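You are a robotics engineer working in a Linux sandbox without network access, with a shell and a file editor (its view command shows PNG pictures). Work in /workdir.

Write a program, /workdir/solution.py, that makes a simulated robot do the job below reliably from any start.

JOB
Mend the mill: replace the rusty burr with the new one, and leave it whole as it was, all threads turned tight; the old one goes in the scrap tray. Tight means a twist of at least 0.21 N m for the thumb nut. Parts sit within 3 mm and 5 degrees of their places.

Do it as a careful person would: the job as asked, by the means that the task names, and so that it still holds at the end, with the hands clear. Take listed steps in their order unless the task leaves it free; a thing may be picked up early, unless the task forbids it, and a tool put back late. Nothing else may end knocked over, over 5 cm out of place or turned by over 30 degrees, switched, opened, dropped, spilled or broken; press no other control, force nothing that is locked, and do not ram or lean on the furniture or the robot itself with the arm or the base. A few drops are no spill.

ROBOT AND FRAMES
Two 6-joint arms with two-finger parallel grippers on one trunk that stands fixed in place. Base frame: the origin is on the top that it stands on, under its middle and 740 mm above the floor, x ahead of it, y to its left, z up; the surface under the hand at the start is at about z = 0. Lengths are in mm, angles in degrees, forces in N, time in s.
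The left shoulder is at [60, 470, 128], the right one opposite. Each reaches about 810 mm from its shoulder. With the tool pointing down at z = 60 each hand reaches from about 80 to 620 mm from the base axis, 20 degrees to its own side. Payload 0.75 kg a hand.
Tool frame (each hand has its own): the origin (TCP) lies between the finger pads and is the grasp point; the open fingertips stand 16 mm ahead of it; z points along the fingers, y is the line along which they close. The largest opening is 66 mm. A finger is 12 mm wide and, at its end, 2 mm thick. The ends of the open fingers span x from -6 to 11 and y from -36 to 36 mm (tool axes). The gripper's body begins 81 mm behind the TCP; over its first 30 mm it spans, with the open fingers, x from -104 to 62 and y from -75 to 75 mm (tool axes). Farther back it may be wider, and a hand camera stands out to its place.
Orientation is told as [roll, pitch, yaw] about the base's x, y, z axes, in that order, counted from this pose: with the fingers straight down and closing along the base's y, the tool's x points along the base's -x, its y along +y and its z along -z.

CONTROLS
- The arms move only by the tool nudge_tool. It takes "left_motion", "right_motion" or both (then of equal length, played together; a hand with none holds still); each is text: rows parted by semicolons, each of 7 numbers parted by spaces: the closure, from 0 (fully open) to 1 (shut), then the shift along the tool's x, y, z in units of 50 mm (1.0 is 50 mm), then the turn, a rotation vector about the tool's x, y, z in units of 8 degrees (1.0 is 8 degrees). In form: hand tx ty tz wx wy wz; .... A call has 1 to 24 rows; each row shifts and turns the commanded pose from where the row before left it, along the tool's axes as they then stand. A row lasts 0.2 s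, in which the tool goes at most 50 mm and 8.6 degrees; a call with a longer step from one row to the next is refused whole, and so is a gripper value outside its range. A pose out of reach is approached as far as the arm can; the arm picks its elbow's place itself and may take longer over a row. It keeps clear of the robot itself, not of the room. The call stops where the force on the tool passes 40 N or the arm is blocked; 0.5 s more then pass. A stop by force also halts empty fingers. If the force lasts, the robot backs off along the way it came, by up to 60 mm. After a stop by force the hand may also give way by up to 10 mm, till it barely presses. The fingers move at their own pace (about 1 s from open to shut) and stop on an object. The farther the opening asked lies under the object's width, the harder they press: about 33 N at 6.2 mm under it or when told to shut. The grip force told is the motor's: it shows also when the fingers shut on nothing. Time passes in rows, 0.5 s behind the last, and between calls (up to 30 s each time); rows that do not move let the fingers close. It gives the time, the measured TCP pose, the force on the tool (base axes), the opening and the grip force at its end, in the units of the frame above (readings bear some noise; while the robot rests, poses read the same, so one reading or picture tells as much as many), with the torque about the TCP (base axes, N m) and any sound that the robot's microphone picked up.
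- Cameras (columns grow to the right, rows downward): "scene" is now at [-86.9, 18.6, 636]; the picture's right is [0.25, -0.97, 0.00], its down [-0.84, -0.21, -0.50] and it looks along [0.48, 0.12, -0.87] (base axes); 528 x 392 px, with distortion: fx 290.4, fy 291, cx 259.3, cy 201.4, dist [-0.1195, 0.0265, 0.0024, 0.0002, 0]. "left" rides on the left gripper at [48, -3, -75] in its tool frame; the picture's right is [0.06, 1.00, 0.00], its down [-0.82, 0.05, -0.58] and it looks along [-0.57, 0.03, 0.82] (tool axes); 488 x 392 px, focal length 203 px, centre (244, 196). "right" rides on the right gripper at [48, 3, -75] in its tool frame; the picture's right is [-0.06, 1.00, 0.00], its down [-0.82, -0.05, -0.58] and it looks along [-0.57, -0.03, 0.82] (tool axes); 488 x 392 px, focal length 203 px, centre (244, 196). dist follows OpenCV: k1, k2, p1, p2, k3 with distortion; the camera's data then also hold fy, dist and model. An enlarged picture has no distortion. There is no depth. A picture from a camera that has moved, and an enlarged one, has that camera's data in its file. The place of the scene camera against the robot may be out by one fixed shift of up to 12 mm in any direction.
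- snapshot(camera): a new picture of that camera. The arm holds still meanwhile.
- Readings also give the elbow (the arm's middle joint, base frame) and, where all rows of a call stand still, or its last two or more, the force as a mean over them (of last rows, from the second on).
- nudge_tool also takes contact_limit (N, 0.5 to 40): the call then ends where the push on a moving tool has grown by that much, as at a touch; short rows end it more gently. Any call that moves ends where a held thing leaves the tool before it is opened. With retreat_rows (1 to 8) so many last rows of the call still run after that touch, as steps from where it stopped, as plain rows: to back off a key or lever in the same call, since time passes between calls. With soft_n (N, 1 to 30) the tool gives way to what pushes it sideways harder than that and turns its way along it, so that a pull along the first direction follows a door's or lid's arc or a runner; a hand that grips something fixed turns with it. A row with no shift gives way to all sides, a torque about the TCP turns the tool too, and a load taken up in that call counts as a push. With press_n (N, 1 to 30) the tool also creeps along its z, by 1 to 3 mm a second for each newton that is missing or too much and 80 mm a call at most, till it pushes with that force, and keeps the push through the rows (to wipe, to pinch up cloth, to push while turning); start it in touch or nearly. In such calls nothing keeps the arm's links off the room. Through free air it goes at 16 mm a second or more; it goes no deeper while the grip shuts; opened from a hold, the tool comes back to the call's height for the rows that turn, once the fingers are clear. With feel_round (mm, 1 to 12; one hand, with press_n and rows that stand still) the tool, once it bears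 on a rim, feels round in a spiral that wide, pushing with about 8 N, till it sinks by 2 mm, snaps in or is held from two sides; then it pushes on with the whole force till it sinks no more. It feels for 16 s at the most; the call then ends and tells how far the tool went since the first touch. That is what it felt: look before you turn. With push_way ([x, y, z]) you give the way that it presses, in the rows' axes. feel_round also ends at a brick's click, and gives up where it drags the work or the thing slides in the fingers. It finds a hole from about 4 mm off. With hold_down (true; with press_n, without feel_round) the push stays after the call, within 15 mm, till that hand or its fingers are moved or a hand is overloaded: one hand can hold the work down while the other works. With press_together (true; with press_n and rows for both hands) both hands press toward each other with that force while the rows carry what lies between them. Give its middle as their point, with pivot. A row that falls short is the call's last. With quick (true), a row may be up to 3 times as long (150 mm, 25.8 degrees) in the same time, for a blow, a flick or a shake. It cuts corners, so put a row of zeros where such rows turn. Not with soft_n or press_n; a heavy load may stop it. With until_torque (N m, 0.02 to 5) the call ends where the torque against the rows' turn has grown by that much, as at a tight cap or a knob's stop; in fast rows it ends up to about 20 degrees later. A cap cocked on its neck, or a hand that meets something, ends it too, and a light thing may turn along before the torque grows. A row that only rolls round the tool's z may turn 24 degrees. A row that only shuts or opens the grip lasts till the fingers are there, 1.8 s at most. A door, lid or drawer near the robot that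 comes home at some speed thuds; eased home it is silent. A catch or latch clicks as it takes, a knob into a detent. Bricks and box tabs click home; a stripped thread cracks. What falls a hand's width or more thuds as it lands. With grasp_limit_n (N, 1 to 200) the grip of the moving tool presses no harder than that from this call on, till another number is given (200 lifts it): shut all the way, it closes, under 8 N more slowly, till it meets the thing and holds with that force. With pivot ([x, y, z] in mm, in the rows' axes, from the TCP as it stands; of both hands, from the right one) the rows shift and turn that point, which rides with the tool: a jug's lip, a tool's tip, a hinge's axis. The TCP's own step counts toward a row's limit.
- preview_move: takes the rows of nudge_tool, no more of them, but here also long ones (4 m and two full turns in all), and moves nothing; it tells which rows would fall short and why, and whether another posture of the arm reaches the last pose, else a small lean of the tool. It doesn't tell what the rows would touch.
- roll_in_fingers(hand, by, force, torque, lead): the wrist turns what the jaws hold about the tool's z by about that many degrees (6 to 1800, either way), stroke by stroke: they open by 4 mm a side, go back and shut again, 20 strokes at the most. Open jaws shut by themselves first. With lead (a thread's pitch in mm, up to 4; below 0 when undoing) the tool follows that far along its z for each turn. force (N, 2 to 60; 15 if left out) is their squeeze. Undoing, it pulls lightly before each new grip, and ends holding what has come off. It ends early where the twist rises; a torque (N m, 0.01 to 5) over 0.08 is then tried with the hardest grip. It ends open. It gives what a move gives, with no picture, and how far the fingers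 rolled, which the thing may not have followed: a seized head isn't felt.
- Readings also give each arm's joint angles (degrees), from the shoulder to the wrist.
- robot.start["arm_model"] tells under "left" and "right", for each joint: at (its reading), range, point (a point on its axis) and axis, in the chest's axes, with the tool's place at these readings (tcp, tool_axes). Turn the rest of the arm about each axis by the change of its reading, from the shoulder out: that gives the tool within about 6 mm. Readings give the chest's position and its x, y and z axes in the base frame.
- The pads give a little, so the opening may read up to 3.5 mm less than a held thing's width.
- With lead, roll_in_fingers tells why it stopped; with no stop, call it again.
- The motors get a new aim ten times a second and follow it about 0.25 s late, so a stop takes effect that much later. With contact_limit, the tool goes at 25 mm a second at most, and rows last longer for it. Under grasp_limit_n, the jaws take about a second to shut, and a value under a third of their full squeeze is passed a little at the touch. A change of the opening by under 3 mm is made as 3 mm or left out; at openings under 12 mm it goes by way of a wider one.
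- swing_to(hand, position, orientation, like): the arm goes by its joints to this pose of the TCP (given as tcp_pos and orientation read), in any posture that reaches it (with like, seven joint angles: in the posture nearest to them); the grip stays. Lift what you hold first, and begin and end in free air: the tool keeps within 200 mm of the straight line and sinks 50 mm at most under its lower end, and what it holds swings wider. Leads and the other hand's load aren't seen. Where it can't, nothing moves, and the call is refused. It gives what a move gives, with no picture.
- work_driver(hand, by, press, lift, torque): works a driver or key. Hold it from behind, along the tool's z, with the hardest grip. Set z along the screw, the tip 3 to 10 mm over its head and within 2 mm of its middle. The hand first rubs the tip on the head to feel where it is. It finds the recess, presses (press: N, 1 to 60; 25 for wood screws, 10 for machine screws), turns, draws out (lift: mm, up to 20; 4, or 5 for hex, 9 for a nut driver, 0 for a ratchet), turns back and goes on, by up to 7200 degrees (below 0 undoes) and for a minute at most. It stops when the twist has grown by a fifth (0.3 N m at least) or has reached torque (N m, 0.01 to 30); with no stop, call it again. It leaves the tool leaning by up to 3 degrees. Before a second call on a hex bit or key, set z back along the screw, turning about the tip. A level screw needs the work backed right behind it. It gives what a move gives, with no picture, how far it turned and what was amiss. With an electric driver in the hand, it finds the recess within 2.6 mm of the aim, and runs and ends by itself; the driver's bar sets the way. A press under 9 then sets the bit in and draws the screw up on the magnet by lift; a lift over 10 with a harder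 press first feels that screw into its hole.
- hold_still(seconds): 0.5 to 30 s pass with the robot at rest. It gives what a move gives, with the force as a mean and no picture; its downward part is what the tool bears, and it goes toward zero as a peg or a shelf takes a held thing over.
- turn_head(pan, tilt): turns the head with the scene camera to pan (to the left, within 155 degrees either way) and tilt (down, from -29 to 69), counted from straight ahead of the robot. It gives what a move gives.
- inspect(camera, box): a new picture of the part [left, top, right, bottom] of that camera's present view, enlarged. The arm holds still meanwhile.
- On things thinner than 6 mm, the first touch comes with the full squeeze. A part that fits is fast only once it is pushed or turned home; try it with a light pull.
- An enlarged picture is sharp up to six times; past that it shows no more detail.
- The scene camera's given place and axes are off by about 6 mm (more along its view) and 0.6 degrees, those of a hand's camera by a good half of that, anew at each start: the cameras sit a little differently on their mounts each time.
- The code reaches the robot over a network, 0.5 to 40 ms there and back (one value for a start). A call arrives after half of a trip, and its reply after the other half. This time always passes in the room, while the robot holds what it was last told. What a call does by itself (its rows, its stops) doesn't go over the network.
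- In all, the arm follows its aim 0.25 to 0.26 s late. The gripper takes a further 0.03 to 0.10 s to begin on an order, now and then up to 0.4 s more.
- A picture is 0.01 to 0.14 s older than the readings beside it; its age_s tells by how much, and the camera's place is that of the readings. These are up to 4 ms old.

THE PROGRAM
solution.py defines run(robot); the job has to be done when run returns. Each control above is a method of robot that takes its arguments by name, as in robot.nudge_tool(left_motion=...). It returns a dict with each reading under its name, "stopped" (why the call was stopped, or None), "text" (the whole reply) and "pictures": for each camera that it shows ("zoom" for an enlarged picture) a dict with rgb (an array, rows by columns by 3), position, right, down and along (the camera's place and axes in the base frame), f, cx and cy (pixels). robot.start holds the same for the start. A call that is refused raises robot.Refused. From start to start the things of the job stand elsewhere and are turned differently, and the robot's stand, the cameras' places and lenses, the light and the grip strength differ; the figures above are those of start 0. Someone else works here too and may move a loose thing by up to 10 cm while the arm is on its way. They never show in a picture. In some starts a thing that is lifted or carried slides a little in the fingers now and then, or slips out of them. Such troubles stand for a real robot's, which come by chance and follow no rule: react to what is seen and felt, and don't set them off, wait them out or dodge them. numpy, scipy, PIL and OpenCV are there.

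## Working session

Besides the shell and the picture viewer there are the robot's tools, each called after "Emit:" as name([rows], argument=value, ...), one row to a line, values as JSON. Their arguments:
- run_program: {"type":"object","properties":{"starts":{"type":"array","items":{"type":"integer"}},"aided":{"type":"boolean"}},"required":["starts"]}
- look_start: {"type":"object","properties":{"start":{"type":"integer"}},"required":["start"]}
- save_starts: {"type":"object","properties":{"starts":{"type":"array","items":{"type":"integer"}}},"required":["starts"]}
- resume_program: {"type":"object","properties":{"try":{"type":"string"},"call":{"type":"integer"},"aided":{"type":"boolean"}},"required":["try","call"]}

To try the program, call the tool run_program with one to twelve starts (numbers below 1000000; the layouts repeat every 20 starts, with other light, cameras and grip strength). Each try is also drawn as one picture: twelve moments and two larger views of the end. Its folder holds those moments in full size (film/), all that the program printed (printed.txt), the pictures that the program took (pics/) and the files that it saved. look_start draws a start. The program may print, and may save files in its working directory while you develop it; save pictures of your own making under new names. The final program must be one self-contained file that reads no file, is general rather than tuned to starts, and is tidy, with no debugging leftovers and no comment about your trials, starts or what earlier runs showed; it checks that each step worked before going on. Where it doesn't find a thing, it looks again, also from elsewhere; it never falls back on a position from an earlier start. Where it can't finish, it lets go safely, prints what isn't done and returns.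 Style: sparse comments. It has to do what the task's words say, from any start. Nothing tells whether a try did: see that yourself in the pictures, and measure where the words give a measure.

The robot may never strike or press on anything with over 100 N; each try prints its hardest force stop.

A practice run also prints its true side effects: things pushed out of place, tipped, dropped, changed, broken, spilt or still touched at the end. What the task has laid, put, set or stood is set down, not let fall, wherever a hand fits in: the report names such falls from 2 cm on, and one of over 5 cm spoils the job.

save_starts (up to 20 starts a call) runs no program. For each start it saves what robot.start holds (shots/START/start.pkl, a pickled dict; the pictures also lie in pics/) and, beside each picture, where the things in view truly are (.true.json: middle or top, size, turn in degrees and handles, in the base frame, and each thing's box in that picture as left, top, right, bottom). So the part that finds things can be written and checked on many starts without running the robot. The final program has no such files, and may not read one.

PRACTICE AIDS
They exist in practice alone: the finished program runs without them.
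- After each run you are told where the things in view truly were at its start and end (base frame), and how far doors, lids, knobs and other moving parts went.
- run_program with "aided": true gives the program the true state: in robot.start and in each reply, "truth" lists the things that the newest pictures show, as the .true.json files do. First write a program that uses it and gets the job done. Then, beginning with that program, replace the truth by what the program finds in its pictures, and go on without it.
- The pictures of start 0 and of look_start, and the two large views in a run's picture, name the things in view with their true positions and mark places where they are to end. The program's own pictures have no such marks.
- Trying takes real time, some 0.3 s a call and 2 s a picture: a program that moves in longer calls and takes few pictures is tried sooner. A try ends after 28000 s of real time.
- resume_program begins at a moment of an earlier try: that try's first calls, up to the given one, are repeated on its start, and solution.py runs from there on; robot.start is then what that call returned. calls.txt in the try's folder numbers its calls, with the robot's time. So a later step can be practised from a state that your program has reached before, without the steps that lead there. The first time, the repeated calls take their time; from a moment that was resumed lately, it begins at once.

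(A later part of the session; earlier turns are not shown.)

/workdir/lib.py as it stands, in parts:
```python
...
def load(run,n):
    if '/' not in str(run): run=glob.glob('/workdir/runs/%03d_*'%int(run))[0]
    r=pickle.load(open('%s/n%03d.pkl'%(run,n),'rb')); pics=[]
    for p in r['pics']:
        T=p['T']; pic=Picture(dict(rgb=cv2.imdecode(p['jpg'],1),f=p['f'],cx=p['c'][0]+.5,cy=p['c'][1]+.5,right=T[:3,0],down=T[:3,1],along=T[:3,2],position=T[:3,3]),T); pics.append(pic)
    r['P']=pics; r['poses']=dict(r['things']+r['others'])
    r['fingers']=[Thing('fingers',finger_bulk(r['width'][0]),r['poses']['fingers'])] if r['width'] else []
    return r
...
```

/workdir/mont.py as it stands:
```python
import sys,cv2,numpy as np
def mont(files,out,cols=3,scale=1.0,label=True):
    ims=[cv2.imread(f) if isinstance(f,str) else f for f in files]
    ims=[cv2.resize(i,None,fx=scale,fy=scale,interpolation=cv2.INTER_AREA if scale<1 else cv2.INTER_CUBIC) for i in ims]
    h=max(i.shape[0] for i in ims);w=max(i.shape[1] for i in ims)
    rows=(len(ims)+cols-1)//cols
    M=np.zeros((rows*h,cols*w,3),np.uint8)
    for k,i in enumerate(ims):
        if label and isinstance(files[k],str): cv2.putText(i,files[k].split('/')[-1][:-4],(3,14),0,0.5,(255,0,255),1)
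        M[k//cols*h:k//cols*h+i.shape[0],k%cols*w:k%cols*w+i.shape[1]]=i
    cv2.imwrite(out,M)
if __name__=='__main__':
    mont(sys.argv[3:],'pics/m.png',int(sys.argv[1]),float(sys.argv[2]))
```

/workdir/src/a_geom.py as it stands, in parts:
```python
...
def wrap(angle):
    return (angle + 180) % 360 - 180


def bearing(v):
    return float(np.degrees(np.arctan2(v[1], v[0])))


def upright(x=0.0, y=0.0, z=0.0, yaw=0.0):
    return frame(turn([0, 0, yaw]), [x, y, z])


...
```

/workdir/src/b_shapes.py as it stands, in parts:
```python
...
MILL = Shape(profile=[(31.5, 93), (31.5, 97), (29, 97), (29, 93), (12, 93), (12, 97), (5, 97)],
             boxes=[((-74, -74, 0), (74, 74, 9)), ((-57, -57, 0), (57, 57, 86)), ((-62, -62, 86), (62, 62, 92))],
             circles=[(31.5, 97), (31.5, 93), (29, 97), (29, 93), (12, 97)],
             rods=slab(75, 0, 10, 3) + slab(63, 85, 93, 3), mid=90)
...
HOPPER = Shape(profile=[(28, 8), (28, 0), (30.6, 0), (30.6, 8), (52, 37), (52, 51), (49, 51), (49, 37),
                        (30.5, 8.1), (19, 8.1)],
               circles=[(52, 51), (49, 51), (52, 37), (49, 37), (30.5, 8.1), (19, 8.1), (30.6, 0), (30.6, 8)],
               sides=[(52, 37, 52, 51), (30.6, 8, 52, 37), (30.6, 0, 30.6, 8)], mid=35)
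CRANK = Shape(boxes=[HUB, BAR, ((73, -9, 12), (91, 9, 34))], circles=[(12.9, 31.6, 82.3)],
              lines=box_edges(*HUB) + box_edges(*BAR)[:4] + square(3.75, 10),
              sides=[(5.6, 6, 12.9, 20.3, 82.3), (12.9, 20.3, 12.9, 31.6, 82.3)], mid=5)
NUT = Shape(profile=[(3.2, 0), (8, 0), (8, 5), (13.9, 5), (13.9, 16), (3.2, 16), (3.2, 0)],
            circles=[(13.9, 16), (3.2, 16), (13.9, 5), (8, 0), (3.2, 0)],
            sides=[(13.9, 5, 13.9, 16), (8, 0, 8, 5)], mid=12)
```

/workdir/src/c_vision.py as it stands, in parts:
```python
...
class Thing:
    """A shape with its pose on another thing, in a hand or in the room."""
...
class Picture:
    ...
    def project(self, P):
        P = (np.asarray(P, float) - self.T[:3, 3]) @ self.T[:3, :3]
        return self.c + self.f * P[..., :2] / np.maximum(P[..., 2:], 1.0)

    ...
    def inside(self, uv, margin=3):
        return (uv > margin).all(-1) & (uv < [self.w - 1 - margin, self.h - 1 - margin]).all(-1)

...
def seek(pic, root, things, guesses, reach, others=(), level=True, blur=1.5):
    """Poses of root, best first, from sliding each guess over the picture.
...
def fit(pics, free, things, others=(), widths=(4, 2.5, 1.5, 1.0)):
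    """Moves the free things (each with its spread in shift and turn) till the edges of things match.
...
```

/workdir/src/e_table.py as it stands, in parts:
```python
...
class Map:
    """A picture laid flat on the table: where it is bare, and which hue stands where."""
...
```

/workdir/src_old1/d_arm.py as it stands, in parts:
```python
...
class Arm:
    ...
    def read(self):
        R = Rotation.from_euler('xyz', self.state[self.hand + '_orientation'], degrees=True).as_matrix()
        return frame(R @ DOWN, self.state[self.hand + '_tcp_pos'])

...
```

View /workdir/pics/m.png

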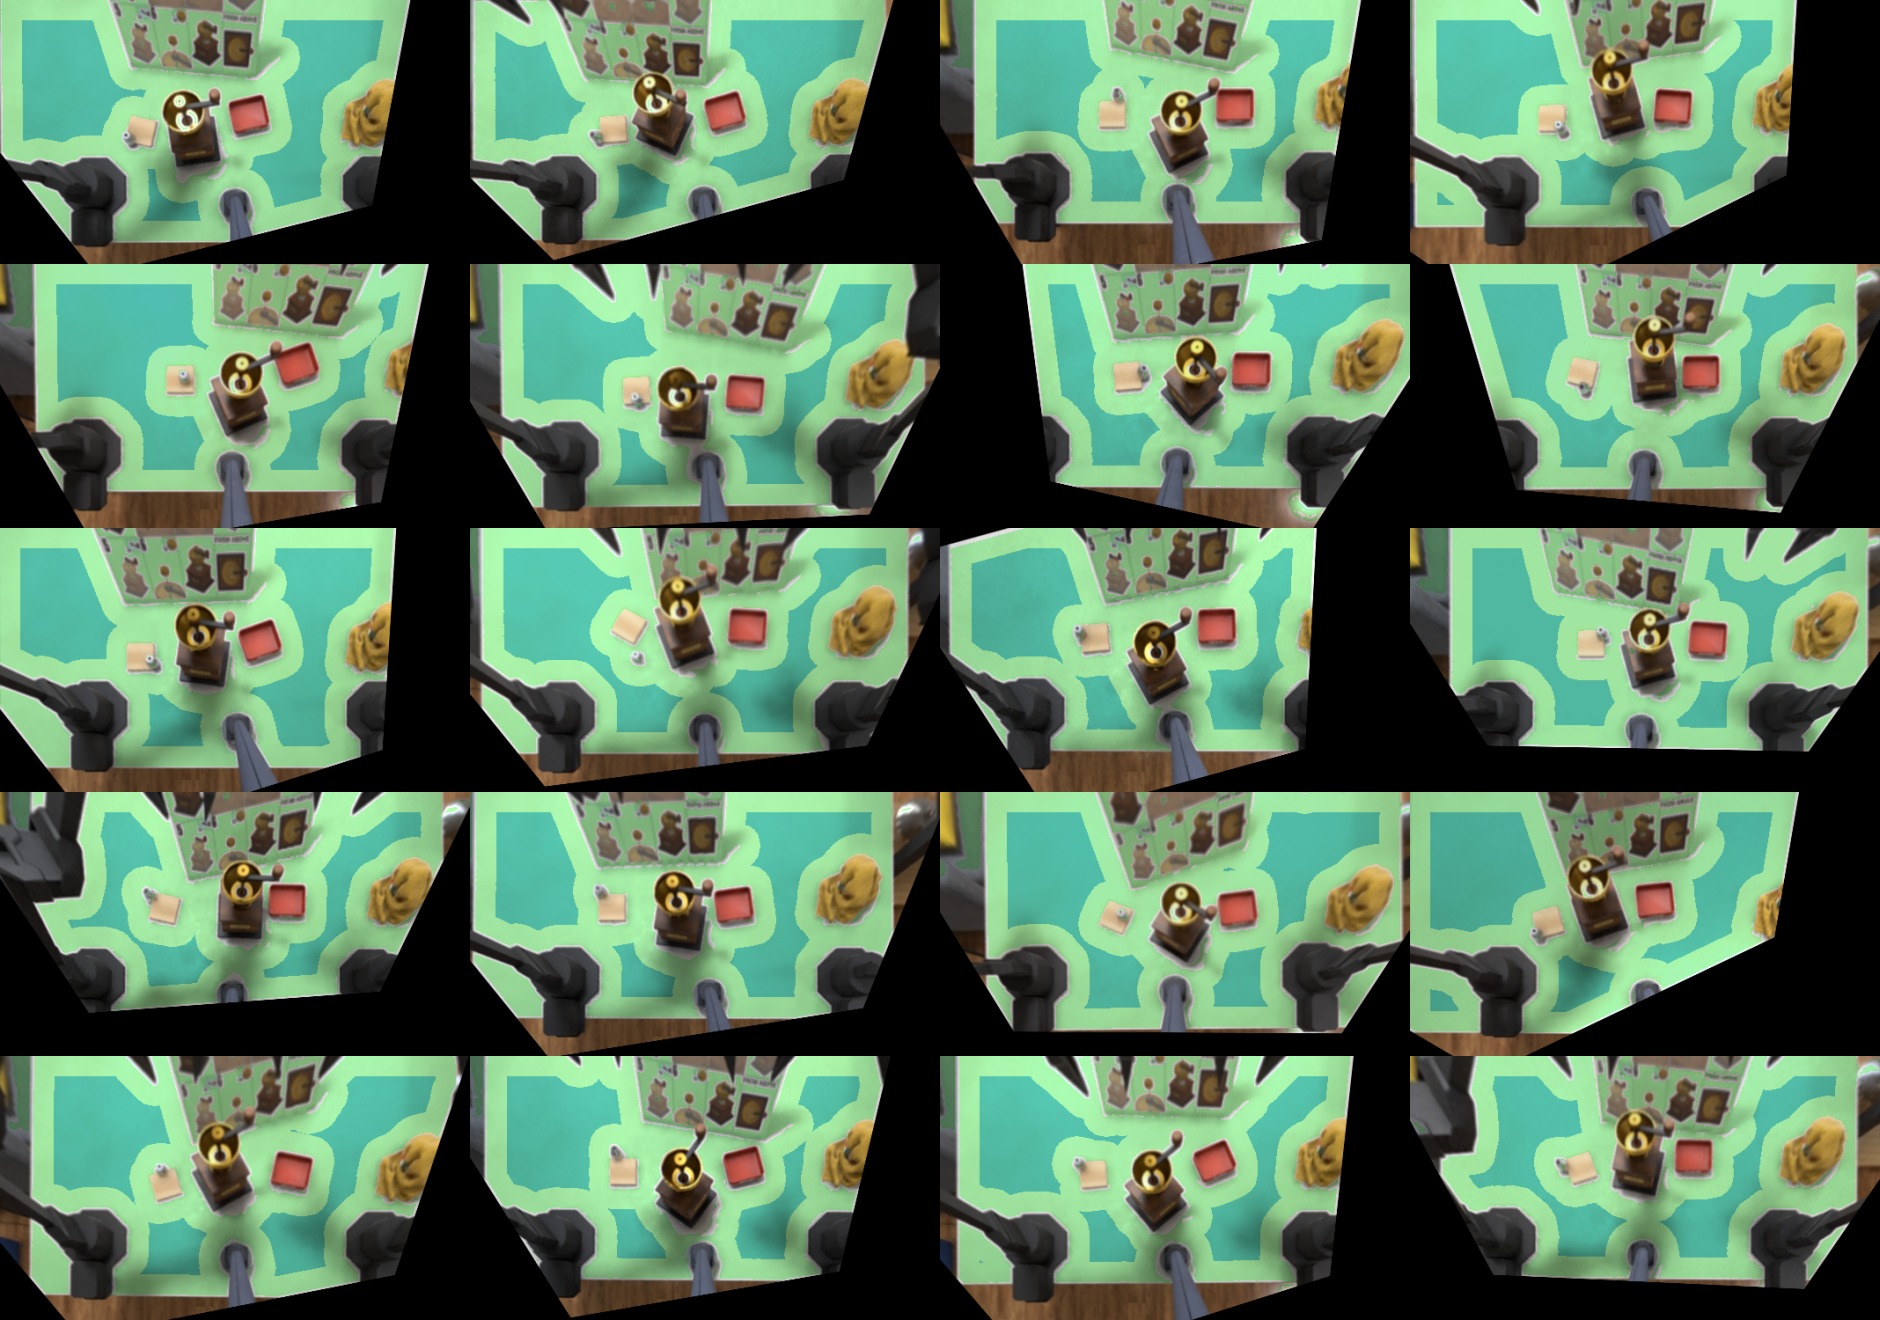

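```bash
cd /workdir && python3 - <<'E'
s=open('src/e_table.py').read()
s+='''
    def blobs(self, tint, radius):
        """Places, best first, where a patch of that tint and size stands out from what is round it."""
        (hue0, hue1), (colour0, colour1), (light0, light1) = tint
        hue = wrap(self.hue)
        mask = (self.seen & (hue >= hue0) & (hue <= hue1) & (self.colour >= colour0) & (self.colour < colour1)
                & (self.light >= light0) & (self.light < light1) & (self.room < 6)).astype(np.float32)
        cells = np.arange(-int(2 * radius / self.CELL), int(2 * radius / self.CELL) + 1) * self.CELL
        r = np.hypot(*np.meshgrid(cells, cells)) / radius
        inner, outer = r < 0.9, (r > 1.4) & (r < 2)
        score = cv2.filter2D(mask, -1, inner / inner.sum() - 1.5 * outer / outer.sum())
        peaks = (score > 0.15) & (score == cv2.dilate(score, np.ones(r.shape)))
        return sorted(zip(score[peaks], self.xy[peaks]), key=lambda b: -b[0])


STEEL = (-180, 180), (0, 0.22), (0.2, 0.85)
BRASS = (28, 62), (0.4, 2), (0.25, 9)
'''
open('src/e_table.py','w').write(s)
E
cat > t7.py <<'E'
from lib import *
import json,time
ims=[]
for s in range(20):
    st=pickle.load(open(f'shots/{s}/start.pkl','rb'))
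    T={t['name']:t for t in json.load(open(f'shots/{s}/pics/000_scene.true.json'))['things']}
    pic=Picture(st['pictures']['scene']); t0=time.time()
    mill=Thing('mill',MILL,np.eye(4)); hop,crank,nut=[Thing('x',sh,upright(z=z),mill) for sh,z in ((HOPPER,119),(CRANK,178),(NUT,188))]
    seeds=Map(pic,160).blobs(BRASS,52)[:6]
    best=[]
    for sc,xy in seeds:
        T0=seek(pic,mill,[hop,nut],[upright(*xy)],15)[0][1]
        best.append(seek(pic,mill,[mill,hop,nut],[T0@upright(yaw=y) for y in range(0,90,10)],8)[0])
    best.sort(key=lambda b:-b[0])
    q=seek(pic,mill,[crank],[best[0][1]@upright(yaw=y) for y in range(0,360,90)],5,others=[hop,nut])
    mill.T=best[0][1]@upright(yaw=90*round(wrap(bearing(q[0][1][:,0])-bearing(best[0][1][:,0]))/90))
    sc,H=fit([pic],{mill:[15,15,10,.6,.6,5]},[mill,hop,crank,nut])
    b=Map(pic,20).blobs(STEEL,19)
    print(s,[round(x[0],2) for x in best],[round(x[0],2) for x in q],mill.T[:3,3]-[*T['coffee mill']['centre'][:2],0],'%.1f'%wrap(bearing(mill.T[:,0])-T['coffee mill']['yaw']),np.round(list(sc.values()),2),'| burr',[(round(float(v),2),(p-T['new burr']['centre'][:2]).astype(int).tolist()) for v,p in b[:3]],'%.1f'%(time.time()-t0))
E
python3 t7.py
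```

```text
0 [0.73, 0.34, 0.34, 0.34, 0.19, 0.18] [0.74, 0.58, 0.31, 0.19] [-1.69  3.13 -3.81] 0.3 [0.58 0.63 0.62 0.71] | burr [(0.71, [-18, -2]), (0.7, [474, -245]), (0.69, [408, 34])] 0.9
1 [0.72, 0.36, 0.36, 0.32, 0.28, 0.23] [0.73, 0.51, 0.47, 0.44] [ 7.5   6.53 -8.9 ] -0.1 [0.62 0.57 0.63 0.73] | burr [(0.81, [-4, 0]), (0.69, [392, 240]), (0.66, [-7, -144])] 0.9
2 [0.73, 0.42, 0.39, 0.29, 0.29, 0.22] [0.7, 0.42, 0.33, 0.2] [14.93 -8.35 -5.77] 0.1 [0.58 0.58 0.61 0.72] | burr [(0.93, [10, -9]), (0.67, [-371, -678]), (0.62, [-230, 255])] 0.9
3 [0.72, 0.47, 0.38, 0.24, 0.23, 0.21] [0.67, 0.63, 0.6, 0.41] [ 4.   -3.73 -6.83] 87.0 [0.6  0.63 0.41 0.67] | burr [(0.81, [-18, -12]), (0.67, [441, -93]), (0.67, [-240, 255])] 0.9
4 [0.74, 0.4, 0.4, 0.39, 0.26, 0.21] [0.69, 0.48, 0.27, 0.2] [0.77 9.4  5.11] -0.3 [0.53 0.59 0.57 0.74] | burr [(0.74, [348, -289]), (0.73, [-324, -628]), (0.69, [9, 14])] 0.9
5 [0.69, 0.47, 0.37, 0.32, 0.25, 0.23] [0.67, 0.45, 0.27, 0.19] [ 0.35 -7.62 -1.22] 0.2 [0.6  0.63 0.69 0.52] | burr [(0.73, [-18, -10]), (0.66, [468, 80]), (0.64, [468, -280])] 0.9
6 [0.72, 0.39, 0.35, 0.35, 0.2] [0.66, 0.39, 0.39, 0.34] [ 14.45 -10.77  -0.94] -0.2 [0.58 0.59 0.59 0.69] | burr [(0.8, [296, -914]), (0.73, [17, -11]), (0.69, [299, 118])] 0.8
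7 [0.73, 0.44, 0.35, 0.31, 0.29, 0.23] [0.65, 0.49, 0.49, 0.43] [ 11.85   2.9  -10.78] 1.3 [0.64 0.62 0.48 0.7 ] | burr [(0.79, [-8, -9]), (0.72, [373, 0]), (0.68, [-158, 249])] 0.9
8 [0.7, 0.45, 0.36, 0.28, 0.25, 0.16] [0.71, 0.47, 0.43, 0.36] [ 8.24 -5.84  5.31] 0.3 [0.57 0.66 0.63 0.73] | burr [(0.7, [-50, -108]), (0.69, [385, 144]), (0.68, [379, -48])] 0.9
9 [0.69, 0.47, 0.38, 0.32, 0.29, 0.26] [0.65, 0.61, 0.52, 0.33] [9.94 1.37 4.14] 0.4 [0.61 0.63 0.56 0.69] | burr [(0.91, [-6, -5]), (0.82, [-279, -617]), (0.79, [378, -233])] 0.9
10 [0.73, 0.35, 0.35, 0.34, 0.34, 0.18] [0.72, 0.36, 0.26, 0.2] [14.22  0.55  7.28] -0.5 [0.62 0.64 0.59 0.74] | burr [(0.76, [19, 10]), (0.68, [391, -392]), (0.67, [-275, 253])] 0.9
11 [0.49, 0.41, 0.31, 0.3, 0.3, 0.25] [0.73, 0.67, 0.63, 0.56] [470.4  269.42   3.73] -53.5 [0.36 0.35 0.65 0.62] | burr [(0.73, [-1, 5]), (0.7, [-223, 440]), (0.69, [377, -715])] 0.9
12 [0.74, 0.45, 0.36, 0.35, 0.26, 0.23] [0.72, 0.47, 0.44, 0.42] [ 1.14  7.54 -6.48] 0.3 [0.64 0.63 0.63 0.76] | burr [(0.88, [-7, 1]), (0.76, [209, -98]), (0.74, [356, -371])] 1.0
13 [0.71, 0.35, 0.34, 0.31, 0.28, 0.23] [0.74, 0.46, 0.43, 0.41] [  3.5  -12.18  -0.42] 0.3 [0.59 0.66 0.65 0.72] | burr [(0.93, [5, -9]), (0.85, [-364, -855]), (0.69, [-169, -210])] 0.9
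14 [0.76, 0.38, 0.32, 0.3, 0.26, 0.22] [0.65, 0.5, 0.37, 0.33] [ 18.08   2.1  -10.88] 0.1 [0.57 0.57 0.62 0.74] | burr [(0.89, [439, -738]), (0.75, [262, 12]), (0.75, [-347, 294])] 0.9
15 [0.74, 0.46, 0.44, 0.34, 0.33, 0.28] [0.67, 0.63, 0.52, 0.34] [ 5.48 -3.22 -0.12] -90.5 [0.61 0.63 0.45 0.74] | burr [(0.74, [494, -341]), (0.67, [5, 4]), (0.67, [362, -59])] 0.9
16 [0.73, 0.37, 0.31, 0.31, 0.31, 0.25] [0.63, 0.48, 0.44, 0.44] [ 6.48 -4.83  3.26] -0.3 [0.58 0.6  0.54 0.7 ] | burr [(0.66, [261, -81]), (0.66, [264, -81]), (0.66, [9, -3])] 0.9
17 [0.73, 0.32, 0.23, 0.23, 0.23, 0.14] [0.66, 0.42, 0.36, 0.19] [ 10.74   9.43 -11.88] -1.2 [0.63 0.65 0.58 0.74] | burr [(0.92, [5, 6]), (0.8, [-175, -144]), (0.7, [296, -75])] 0.9
18 [0.72, 0.42, 0.35, 0.31, 0.2, 0.15] [0.73, 0.46, 0.35, 0.2] [  1.96   1.39 -10.26] 0.2 [0.59 0.64 0.61 0.73] | burr [(0.84, [-8, 0]), (0.76, [373, -12]), (0.74, [-356, -798])] 0.9
19 [0.69, 0.38, 0.35, 0.33, 0.3, 0.22] [0.7, 0.58, 0.56, 0.46] [17.3   3.76 -8.1 ] 0.3 [0.63 0.61 0.57 0.7 ] | burr [(0.76, [225, -1073]), (0.73, [-333, 211]), (0.71, [-372, -656])] 0.9
```

```bash
cd /workdir && cat > src/e_table.py <<'E'


# ---------------------------------------------------------------- the table, seen from above

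# A tint is a range of hue, of saturation and of brightness, against the table's white.
STEEL = (-180, 180), (0, 0.22), (0.2, 0.85)
BRASS = (28, 62), (0.35, 2), (0.25, 9)
RUST = (5, 32), (0.35, 2), (0.15, 0.9)
IRON = (-180, 180), (0, 0.3), (0, 0.45)
RED = (-14, 14), (0.4, 2), (0.3, 9)


class Map:
    """A picture laid flat at a height: where the table is bare, and what stands out on it."""

    CELL = 3.0

    def __init__(self, pic, z=0.0):
        self.xy = np.stack(np.meshgrid(np.arange(-200, 700, self.CELL), np.arange(-800, 800, self.CELL),
                                       indexing='ij'), -1)
        uv = pic.project(np.dstack([self.xy, np.full(self.xy.shape[:2], z)])).astype(np.float32)
        self.seen = pic.inside(uv) & (cv2.remap(pic.rgb.max(2), uv, None, cv2.INTER_NEAREST) > 0)
        rgb = cv2.remap(pic.img, uv, None, cv2.INTER_LINEAR)
        light = rgb[self.seen].min(1)
        rgb = rgb / np.median(rgb[self.seen][light >= np.percentile(light, 65)], 0)
        self.hue, self.colour, self.light = cv2.split(cv2.cvtColor(rgb.astype(np.float32), cv2.COLOR_RGB2HSV))
        steep = cv2.morphologyEx(self.light, cv2.MORPH_GRADIENT, np.ones((3, 3)))
        self.bare = self.seen & (self.colour < 0.16) & (self.light > 0.5) & (steep < 0.09)
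        self.room = self.depth(self.bare)
        self.top = self.depth(self.depth(self.room < 45) < 45 + 150) > 150

    def depth(self, mask):
        """How far each cell lies inside the mask."""
        return cv2.distanceTransform(mask.astype(np.uint8), cv2.DIST_L2, 5) * self.CELL

    def cell(self, p):
        index = np.round((np.asarray(p)[:2] - self.xy[0, 0]) / self.CELL).astype(int)
        return tuple(np.clip(index, 0, np.array(self.seen.shape) - 1))

    def tinted(self, tint):
        mask = self.seen.copy()
        for value, (low, high) in zip((wrap(self.hue), self.colour, self.light), tint):
            mask &= (value >= low) & (value <= high)
        return mask

    def tray(self):
        mask = cv2.morphologyEx(self.tinted(RED).astype(np.uint8), cv2.MORPH_CLOSE, np.ones((5, 5)))
        count, label, stats, _ = cv2.connectedComponentsWithStats(mask)
        for k in np.flatnonzero(stats[:, cv2.CC_STAT_AREA] * self.CELL ** 2 > 7000):
            centre, size, yaw = cv2.minAreaRect(self.xy[label == k].astype(np.float32))
            if abs(max(size) - 122) < 18 and abs(min(size) - 102) < 18:
                return upright(*centre, 0, yaw + 90 * (size[0] < size[1]))
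        return None

    def blobs(self, tint, radius):
        """Scores and places, best first, where a patch of that tint and size stands out."""
        mask = self.tinted(tint) & (self.room < 6)
        half = int(2 * radius / self.CELL)
        r = np.hypot(*np.mgrid[-half:half + 1, -half:half + 1]) * self.CELL / radius
        inner, outer = r < 0.9, (r > 1.4) & (r < 2)
        score = cv2.filter2D(mask.astype(np.float32), -1, inner / inner.sum())
        score -= cv2.filter2D((mask | (self.light < 0.3)).astype(np.float32), -1, 1.2 * outer / outer.sum())
        found = []
        while score.max() > 0.1 and len(found) < 40:
            peak = np.unravel_index(score.argmax(), score.shape)
            found.append((float(score[peak]), self.xy[peak]))
            cv2.circle(score, (int(peak[1]), int(peak[0])), half, 0, -1)
        return found
E
cat > t7.py <<'E'
from lib import *
import json,time
ims=[]
for s in range(20):
    st=pickle.load(open(f'shots/{s}/start.pkl','rb'))
    T={t['name']:t for t in json.load(open(f'shots/{s}/pics/000_scene.true.json'))['things']}
    pic=Picture(st['pictures']['scene']); t0=time.time()
    mill=Thing('mill',MILL,np.eye(4)); hop,crank,nut=[Thing('x',sh,upright(z=z),mill) for sh,z in ((HOPPER,119),(CRANK,178),(NUT,188))]
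    seeds=seek(pic,mill,[hop,nut],[upright(x,y) for x in range(120,500,80) for y in range(-400,401,80)],28)
    best=[]
    for sc,T0 in seeds[:1]:
        best.append(seek(pic,mill,[mill,hop,nut],[T0@upright(yaw=y) for y in range(0,90,10)],8)[0])
    mill.T=best[0][1]
    sc,H=fit([pic],{mill:[15,15,10,.6,.6,5]},[mill,hop,nut])
    m=Map(pic,20); b=[x for x in m.blobs(STEEL,19) if m.top[m.cell(x[1])]]
    print(s,[round(x[0],2) for x in seeds[:12:2]],round(best[0][0],2),mill.T[:3,3]-[*T['coffee mill']['centre'][:2],0],'%.1f'%(wrap(4*(bearing(mill.T[:,0])-T['coffee mill']['yaw']))/4),'| burr',[(round(float(v),2),(p-T['new burr']['centre'][:2]).astype(int).tolist()) for v,p in b[:3]],'%.1f'%(time.time()-t0))
    im=cv2.cvtColor(np.dstack([m.hue,m.colour,m.light*0.9]),cv2.COLOR_HSV2BGR).clip(0,1)*255
    im[~m.top]*=[1,0.6,0.6]; im[m.tinted(STEEL)&(m.room<6)]*=[0,0,2]
    ims.append(im.clip(0,255).astype(np.uint8)[::-1,::-1].copy())
mont(ims,'pics/m.png',4,0.88)
E
python3 t7.py
```

```text
0 [0.82, 0.81, 0.47, 0.46, 0.46, 0.45] 0.73 [-1.61  3.22 -5.18] 0.4 | burr [(0.75, [-18, -2]), (0.63, [474, 391]), (0.58, [-276, -395])] 0.7
1 [0.81, 0.81, 0.81, 0.51, 0.51, 0.46] 0.73 [ 7.92  6.78 -9.26] 0.3 | burr [(0.85, [-1, 3]), (0.56, [17, -435]), (0.55, [392, 237])] 0.6
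2 [0.82, 0.82, 0.54, 0.44, 0.43, 0.43] 0.73 [15.22 -8.32 -6.86] 0.5 | burr [(0.93, [10, -9]), (0.58, [-185, -150]), (0.55, [214, 525])] 0.6
3 [0.78, 0.78, 0.77, 0.57, 0.55, 0.49] 0.72 [ 4.4  -3.21 -8.04] -0.2 | burr [(0.8, [-18, -12]), (0.71, [-6, -339]), (0.54, [-18, -678])] 0.6
4 [0.83, 0.82, 0.53, 0.51, 0.44, 0.44] 0.74 [0.76 9.41 4.24] -0.1 | burr [(0.68, [9, 14]), (0.67, [225, 521]), (0.55, [330, 590])] 0.5
5 [0.75, 0.74, 0.73, 0.5, 0.49, 0.49] 0.69 [ 0.91 -7.19 -2.84] 1.1 | burr [(0.76, [-18, -10]), (0.7, [468, 80]), (0.65, [468, 392])] 0.6
6 [0.81, 0.81, 0.51, 0.44, 0.44, 0.43] 0.72 [ 15.01 -10.74  -2.39] -0.1 | burr [(0.75, [20, -8]), (0.72, [299, -914]), (0.67, [-61, -83])] 0.6
7 [0.79, 0.79, 0.49, 0.47, 0.46, 0.45] 0.73 [ 11.19   2.91 -10.01] 0.7 | burr [(0.85, [-8, -9]), (0.59, [397, -606]), (0.52, [334, -921])] 0.6
8 [0.8, 0.79, 0.51, 0.49, 0.47, 0.45] 0.7 [ 8.77 -6.    4.64] -0.1 | burr [(0.67, [-11, -18]), (0.61, [52, -252]), (0.59, [316, 519])] 0.6
9 [0.78, 0.78, 0.78, 0.66, 0.54, 0.53] 0.69 [11.73  1.7   1.31] 0.4 | burr [(0.93, [-6, -5]), (0.66, [42, -803]), (0.65, [366, 73])] 0.6
10 [0.79, 0.78, 0.56, 0.42, 0.41, 0.4] 0.73 [14.36  0.78  7.02] -0.2 | burr [(0.79, [22, 10]), (0.59, [-95, -170]), (0.57, [-26, -431])] 0.6
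11 [0.83, 0.83, 0.55, 0.55, 0.54, 0.53] 0.76 [10.22 11.05 -8.78] 0.0 | burr [(0.75, [-1, 5]), (0.64, [260, -607]), (0.58, [-76, -646])] 0.6
12 [0.81, 0.81, 0.81, 0.51, 0.48, 0.46] 0.75 [ 2.01  7.21 -8.48] 0.6 | burr [(0.88, [-7, 1]), (0.66, [-28, -236]), (0.57, [-91, -449])] 0.6
13 [0.81, 0.81, 0.8, 0.5, 0.5, 0.49] 0.71 [  4.01 -12.01  -1.84] 0.1 | burr [(0.93, [5, -9]), (0.61, [-106, -462]), (0.61, [-64, -888])] 0.6
14 [0.81, 0.81, 0.52, 0.5, 0.48, 0.47] 0.76 [ 18.58   2.11 -12.19] -0.3 | burr [(0.89, [439, -738]), (0.7, [7, -3]), (0.6, [439, -606])] 0.6
15 [0.82, 0.81, 0.81, 0.52, 0.5, 0.49] 0.74 [ 4.2  -3.4   0.87] -0.5 | burr [(0.72, [-4, 1]), (0.67, [494, -764]), (0.48, [422, 442])] 0.6
16 [0.81, 0.81, 0.8, 0.53, 0.49, 0.47] 0.72 [ 9.08 -4.19 -1.31] 0.5 | burr [(0.65, [9, -3]), (0.59, [-54, -387]), (0.59, [-66, -477])] 0.6
17 [0.83, 0.82, 0.44, 0.42, 0.41, 0.41] 0.74 [ 10.65   9.61 -12.04] -0.8 | burr [(0.92, [5, 6]), (0.57, [-97, -453]), (0.55, [-106, -699])] 0.6
18 [0.8, 0.8, 0.78, 0.47, 0.46, 0.45] 0.72 [  1.49   1.28 -10.2 ] 0.3 | burr [(0.84, [-8, 0]), (0.61, [-65, -459]), (0.58, [-47, -495])] 0.6
19 [0.78, 0.77, 0.56, 0.51, 0.48, 0.48] 0.69 [18.04  3.85 -9.38] -0.0 | burr [(0.69, [3, 1]), (0.63, [324, -17]), (0.61, [-54, -848])] 0.6
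```

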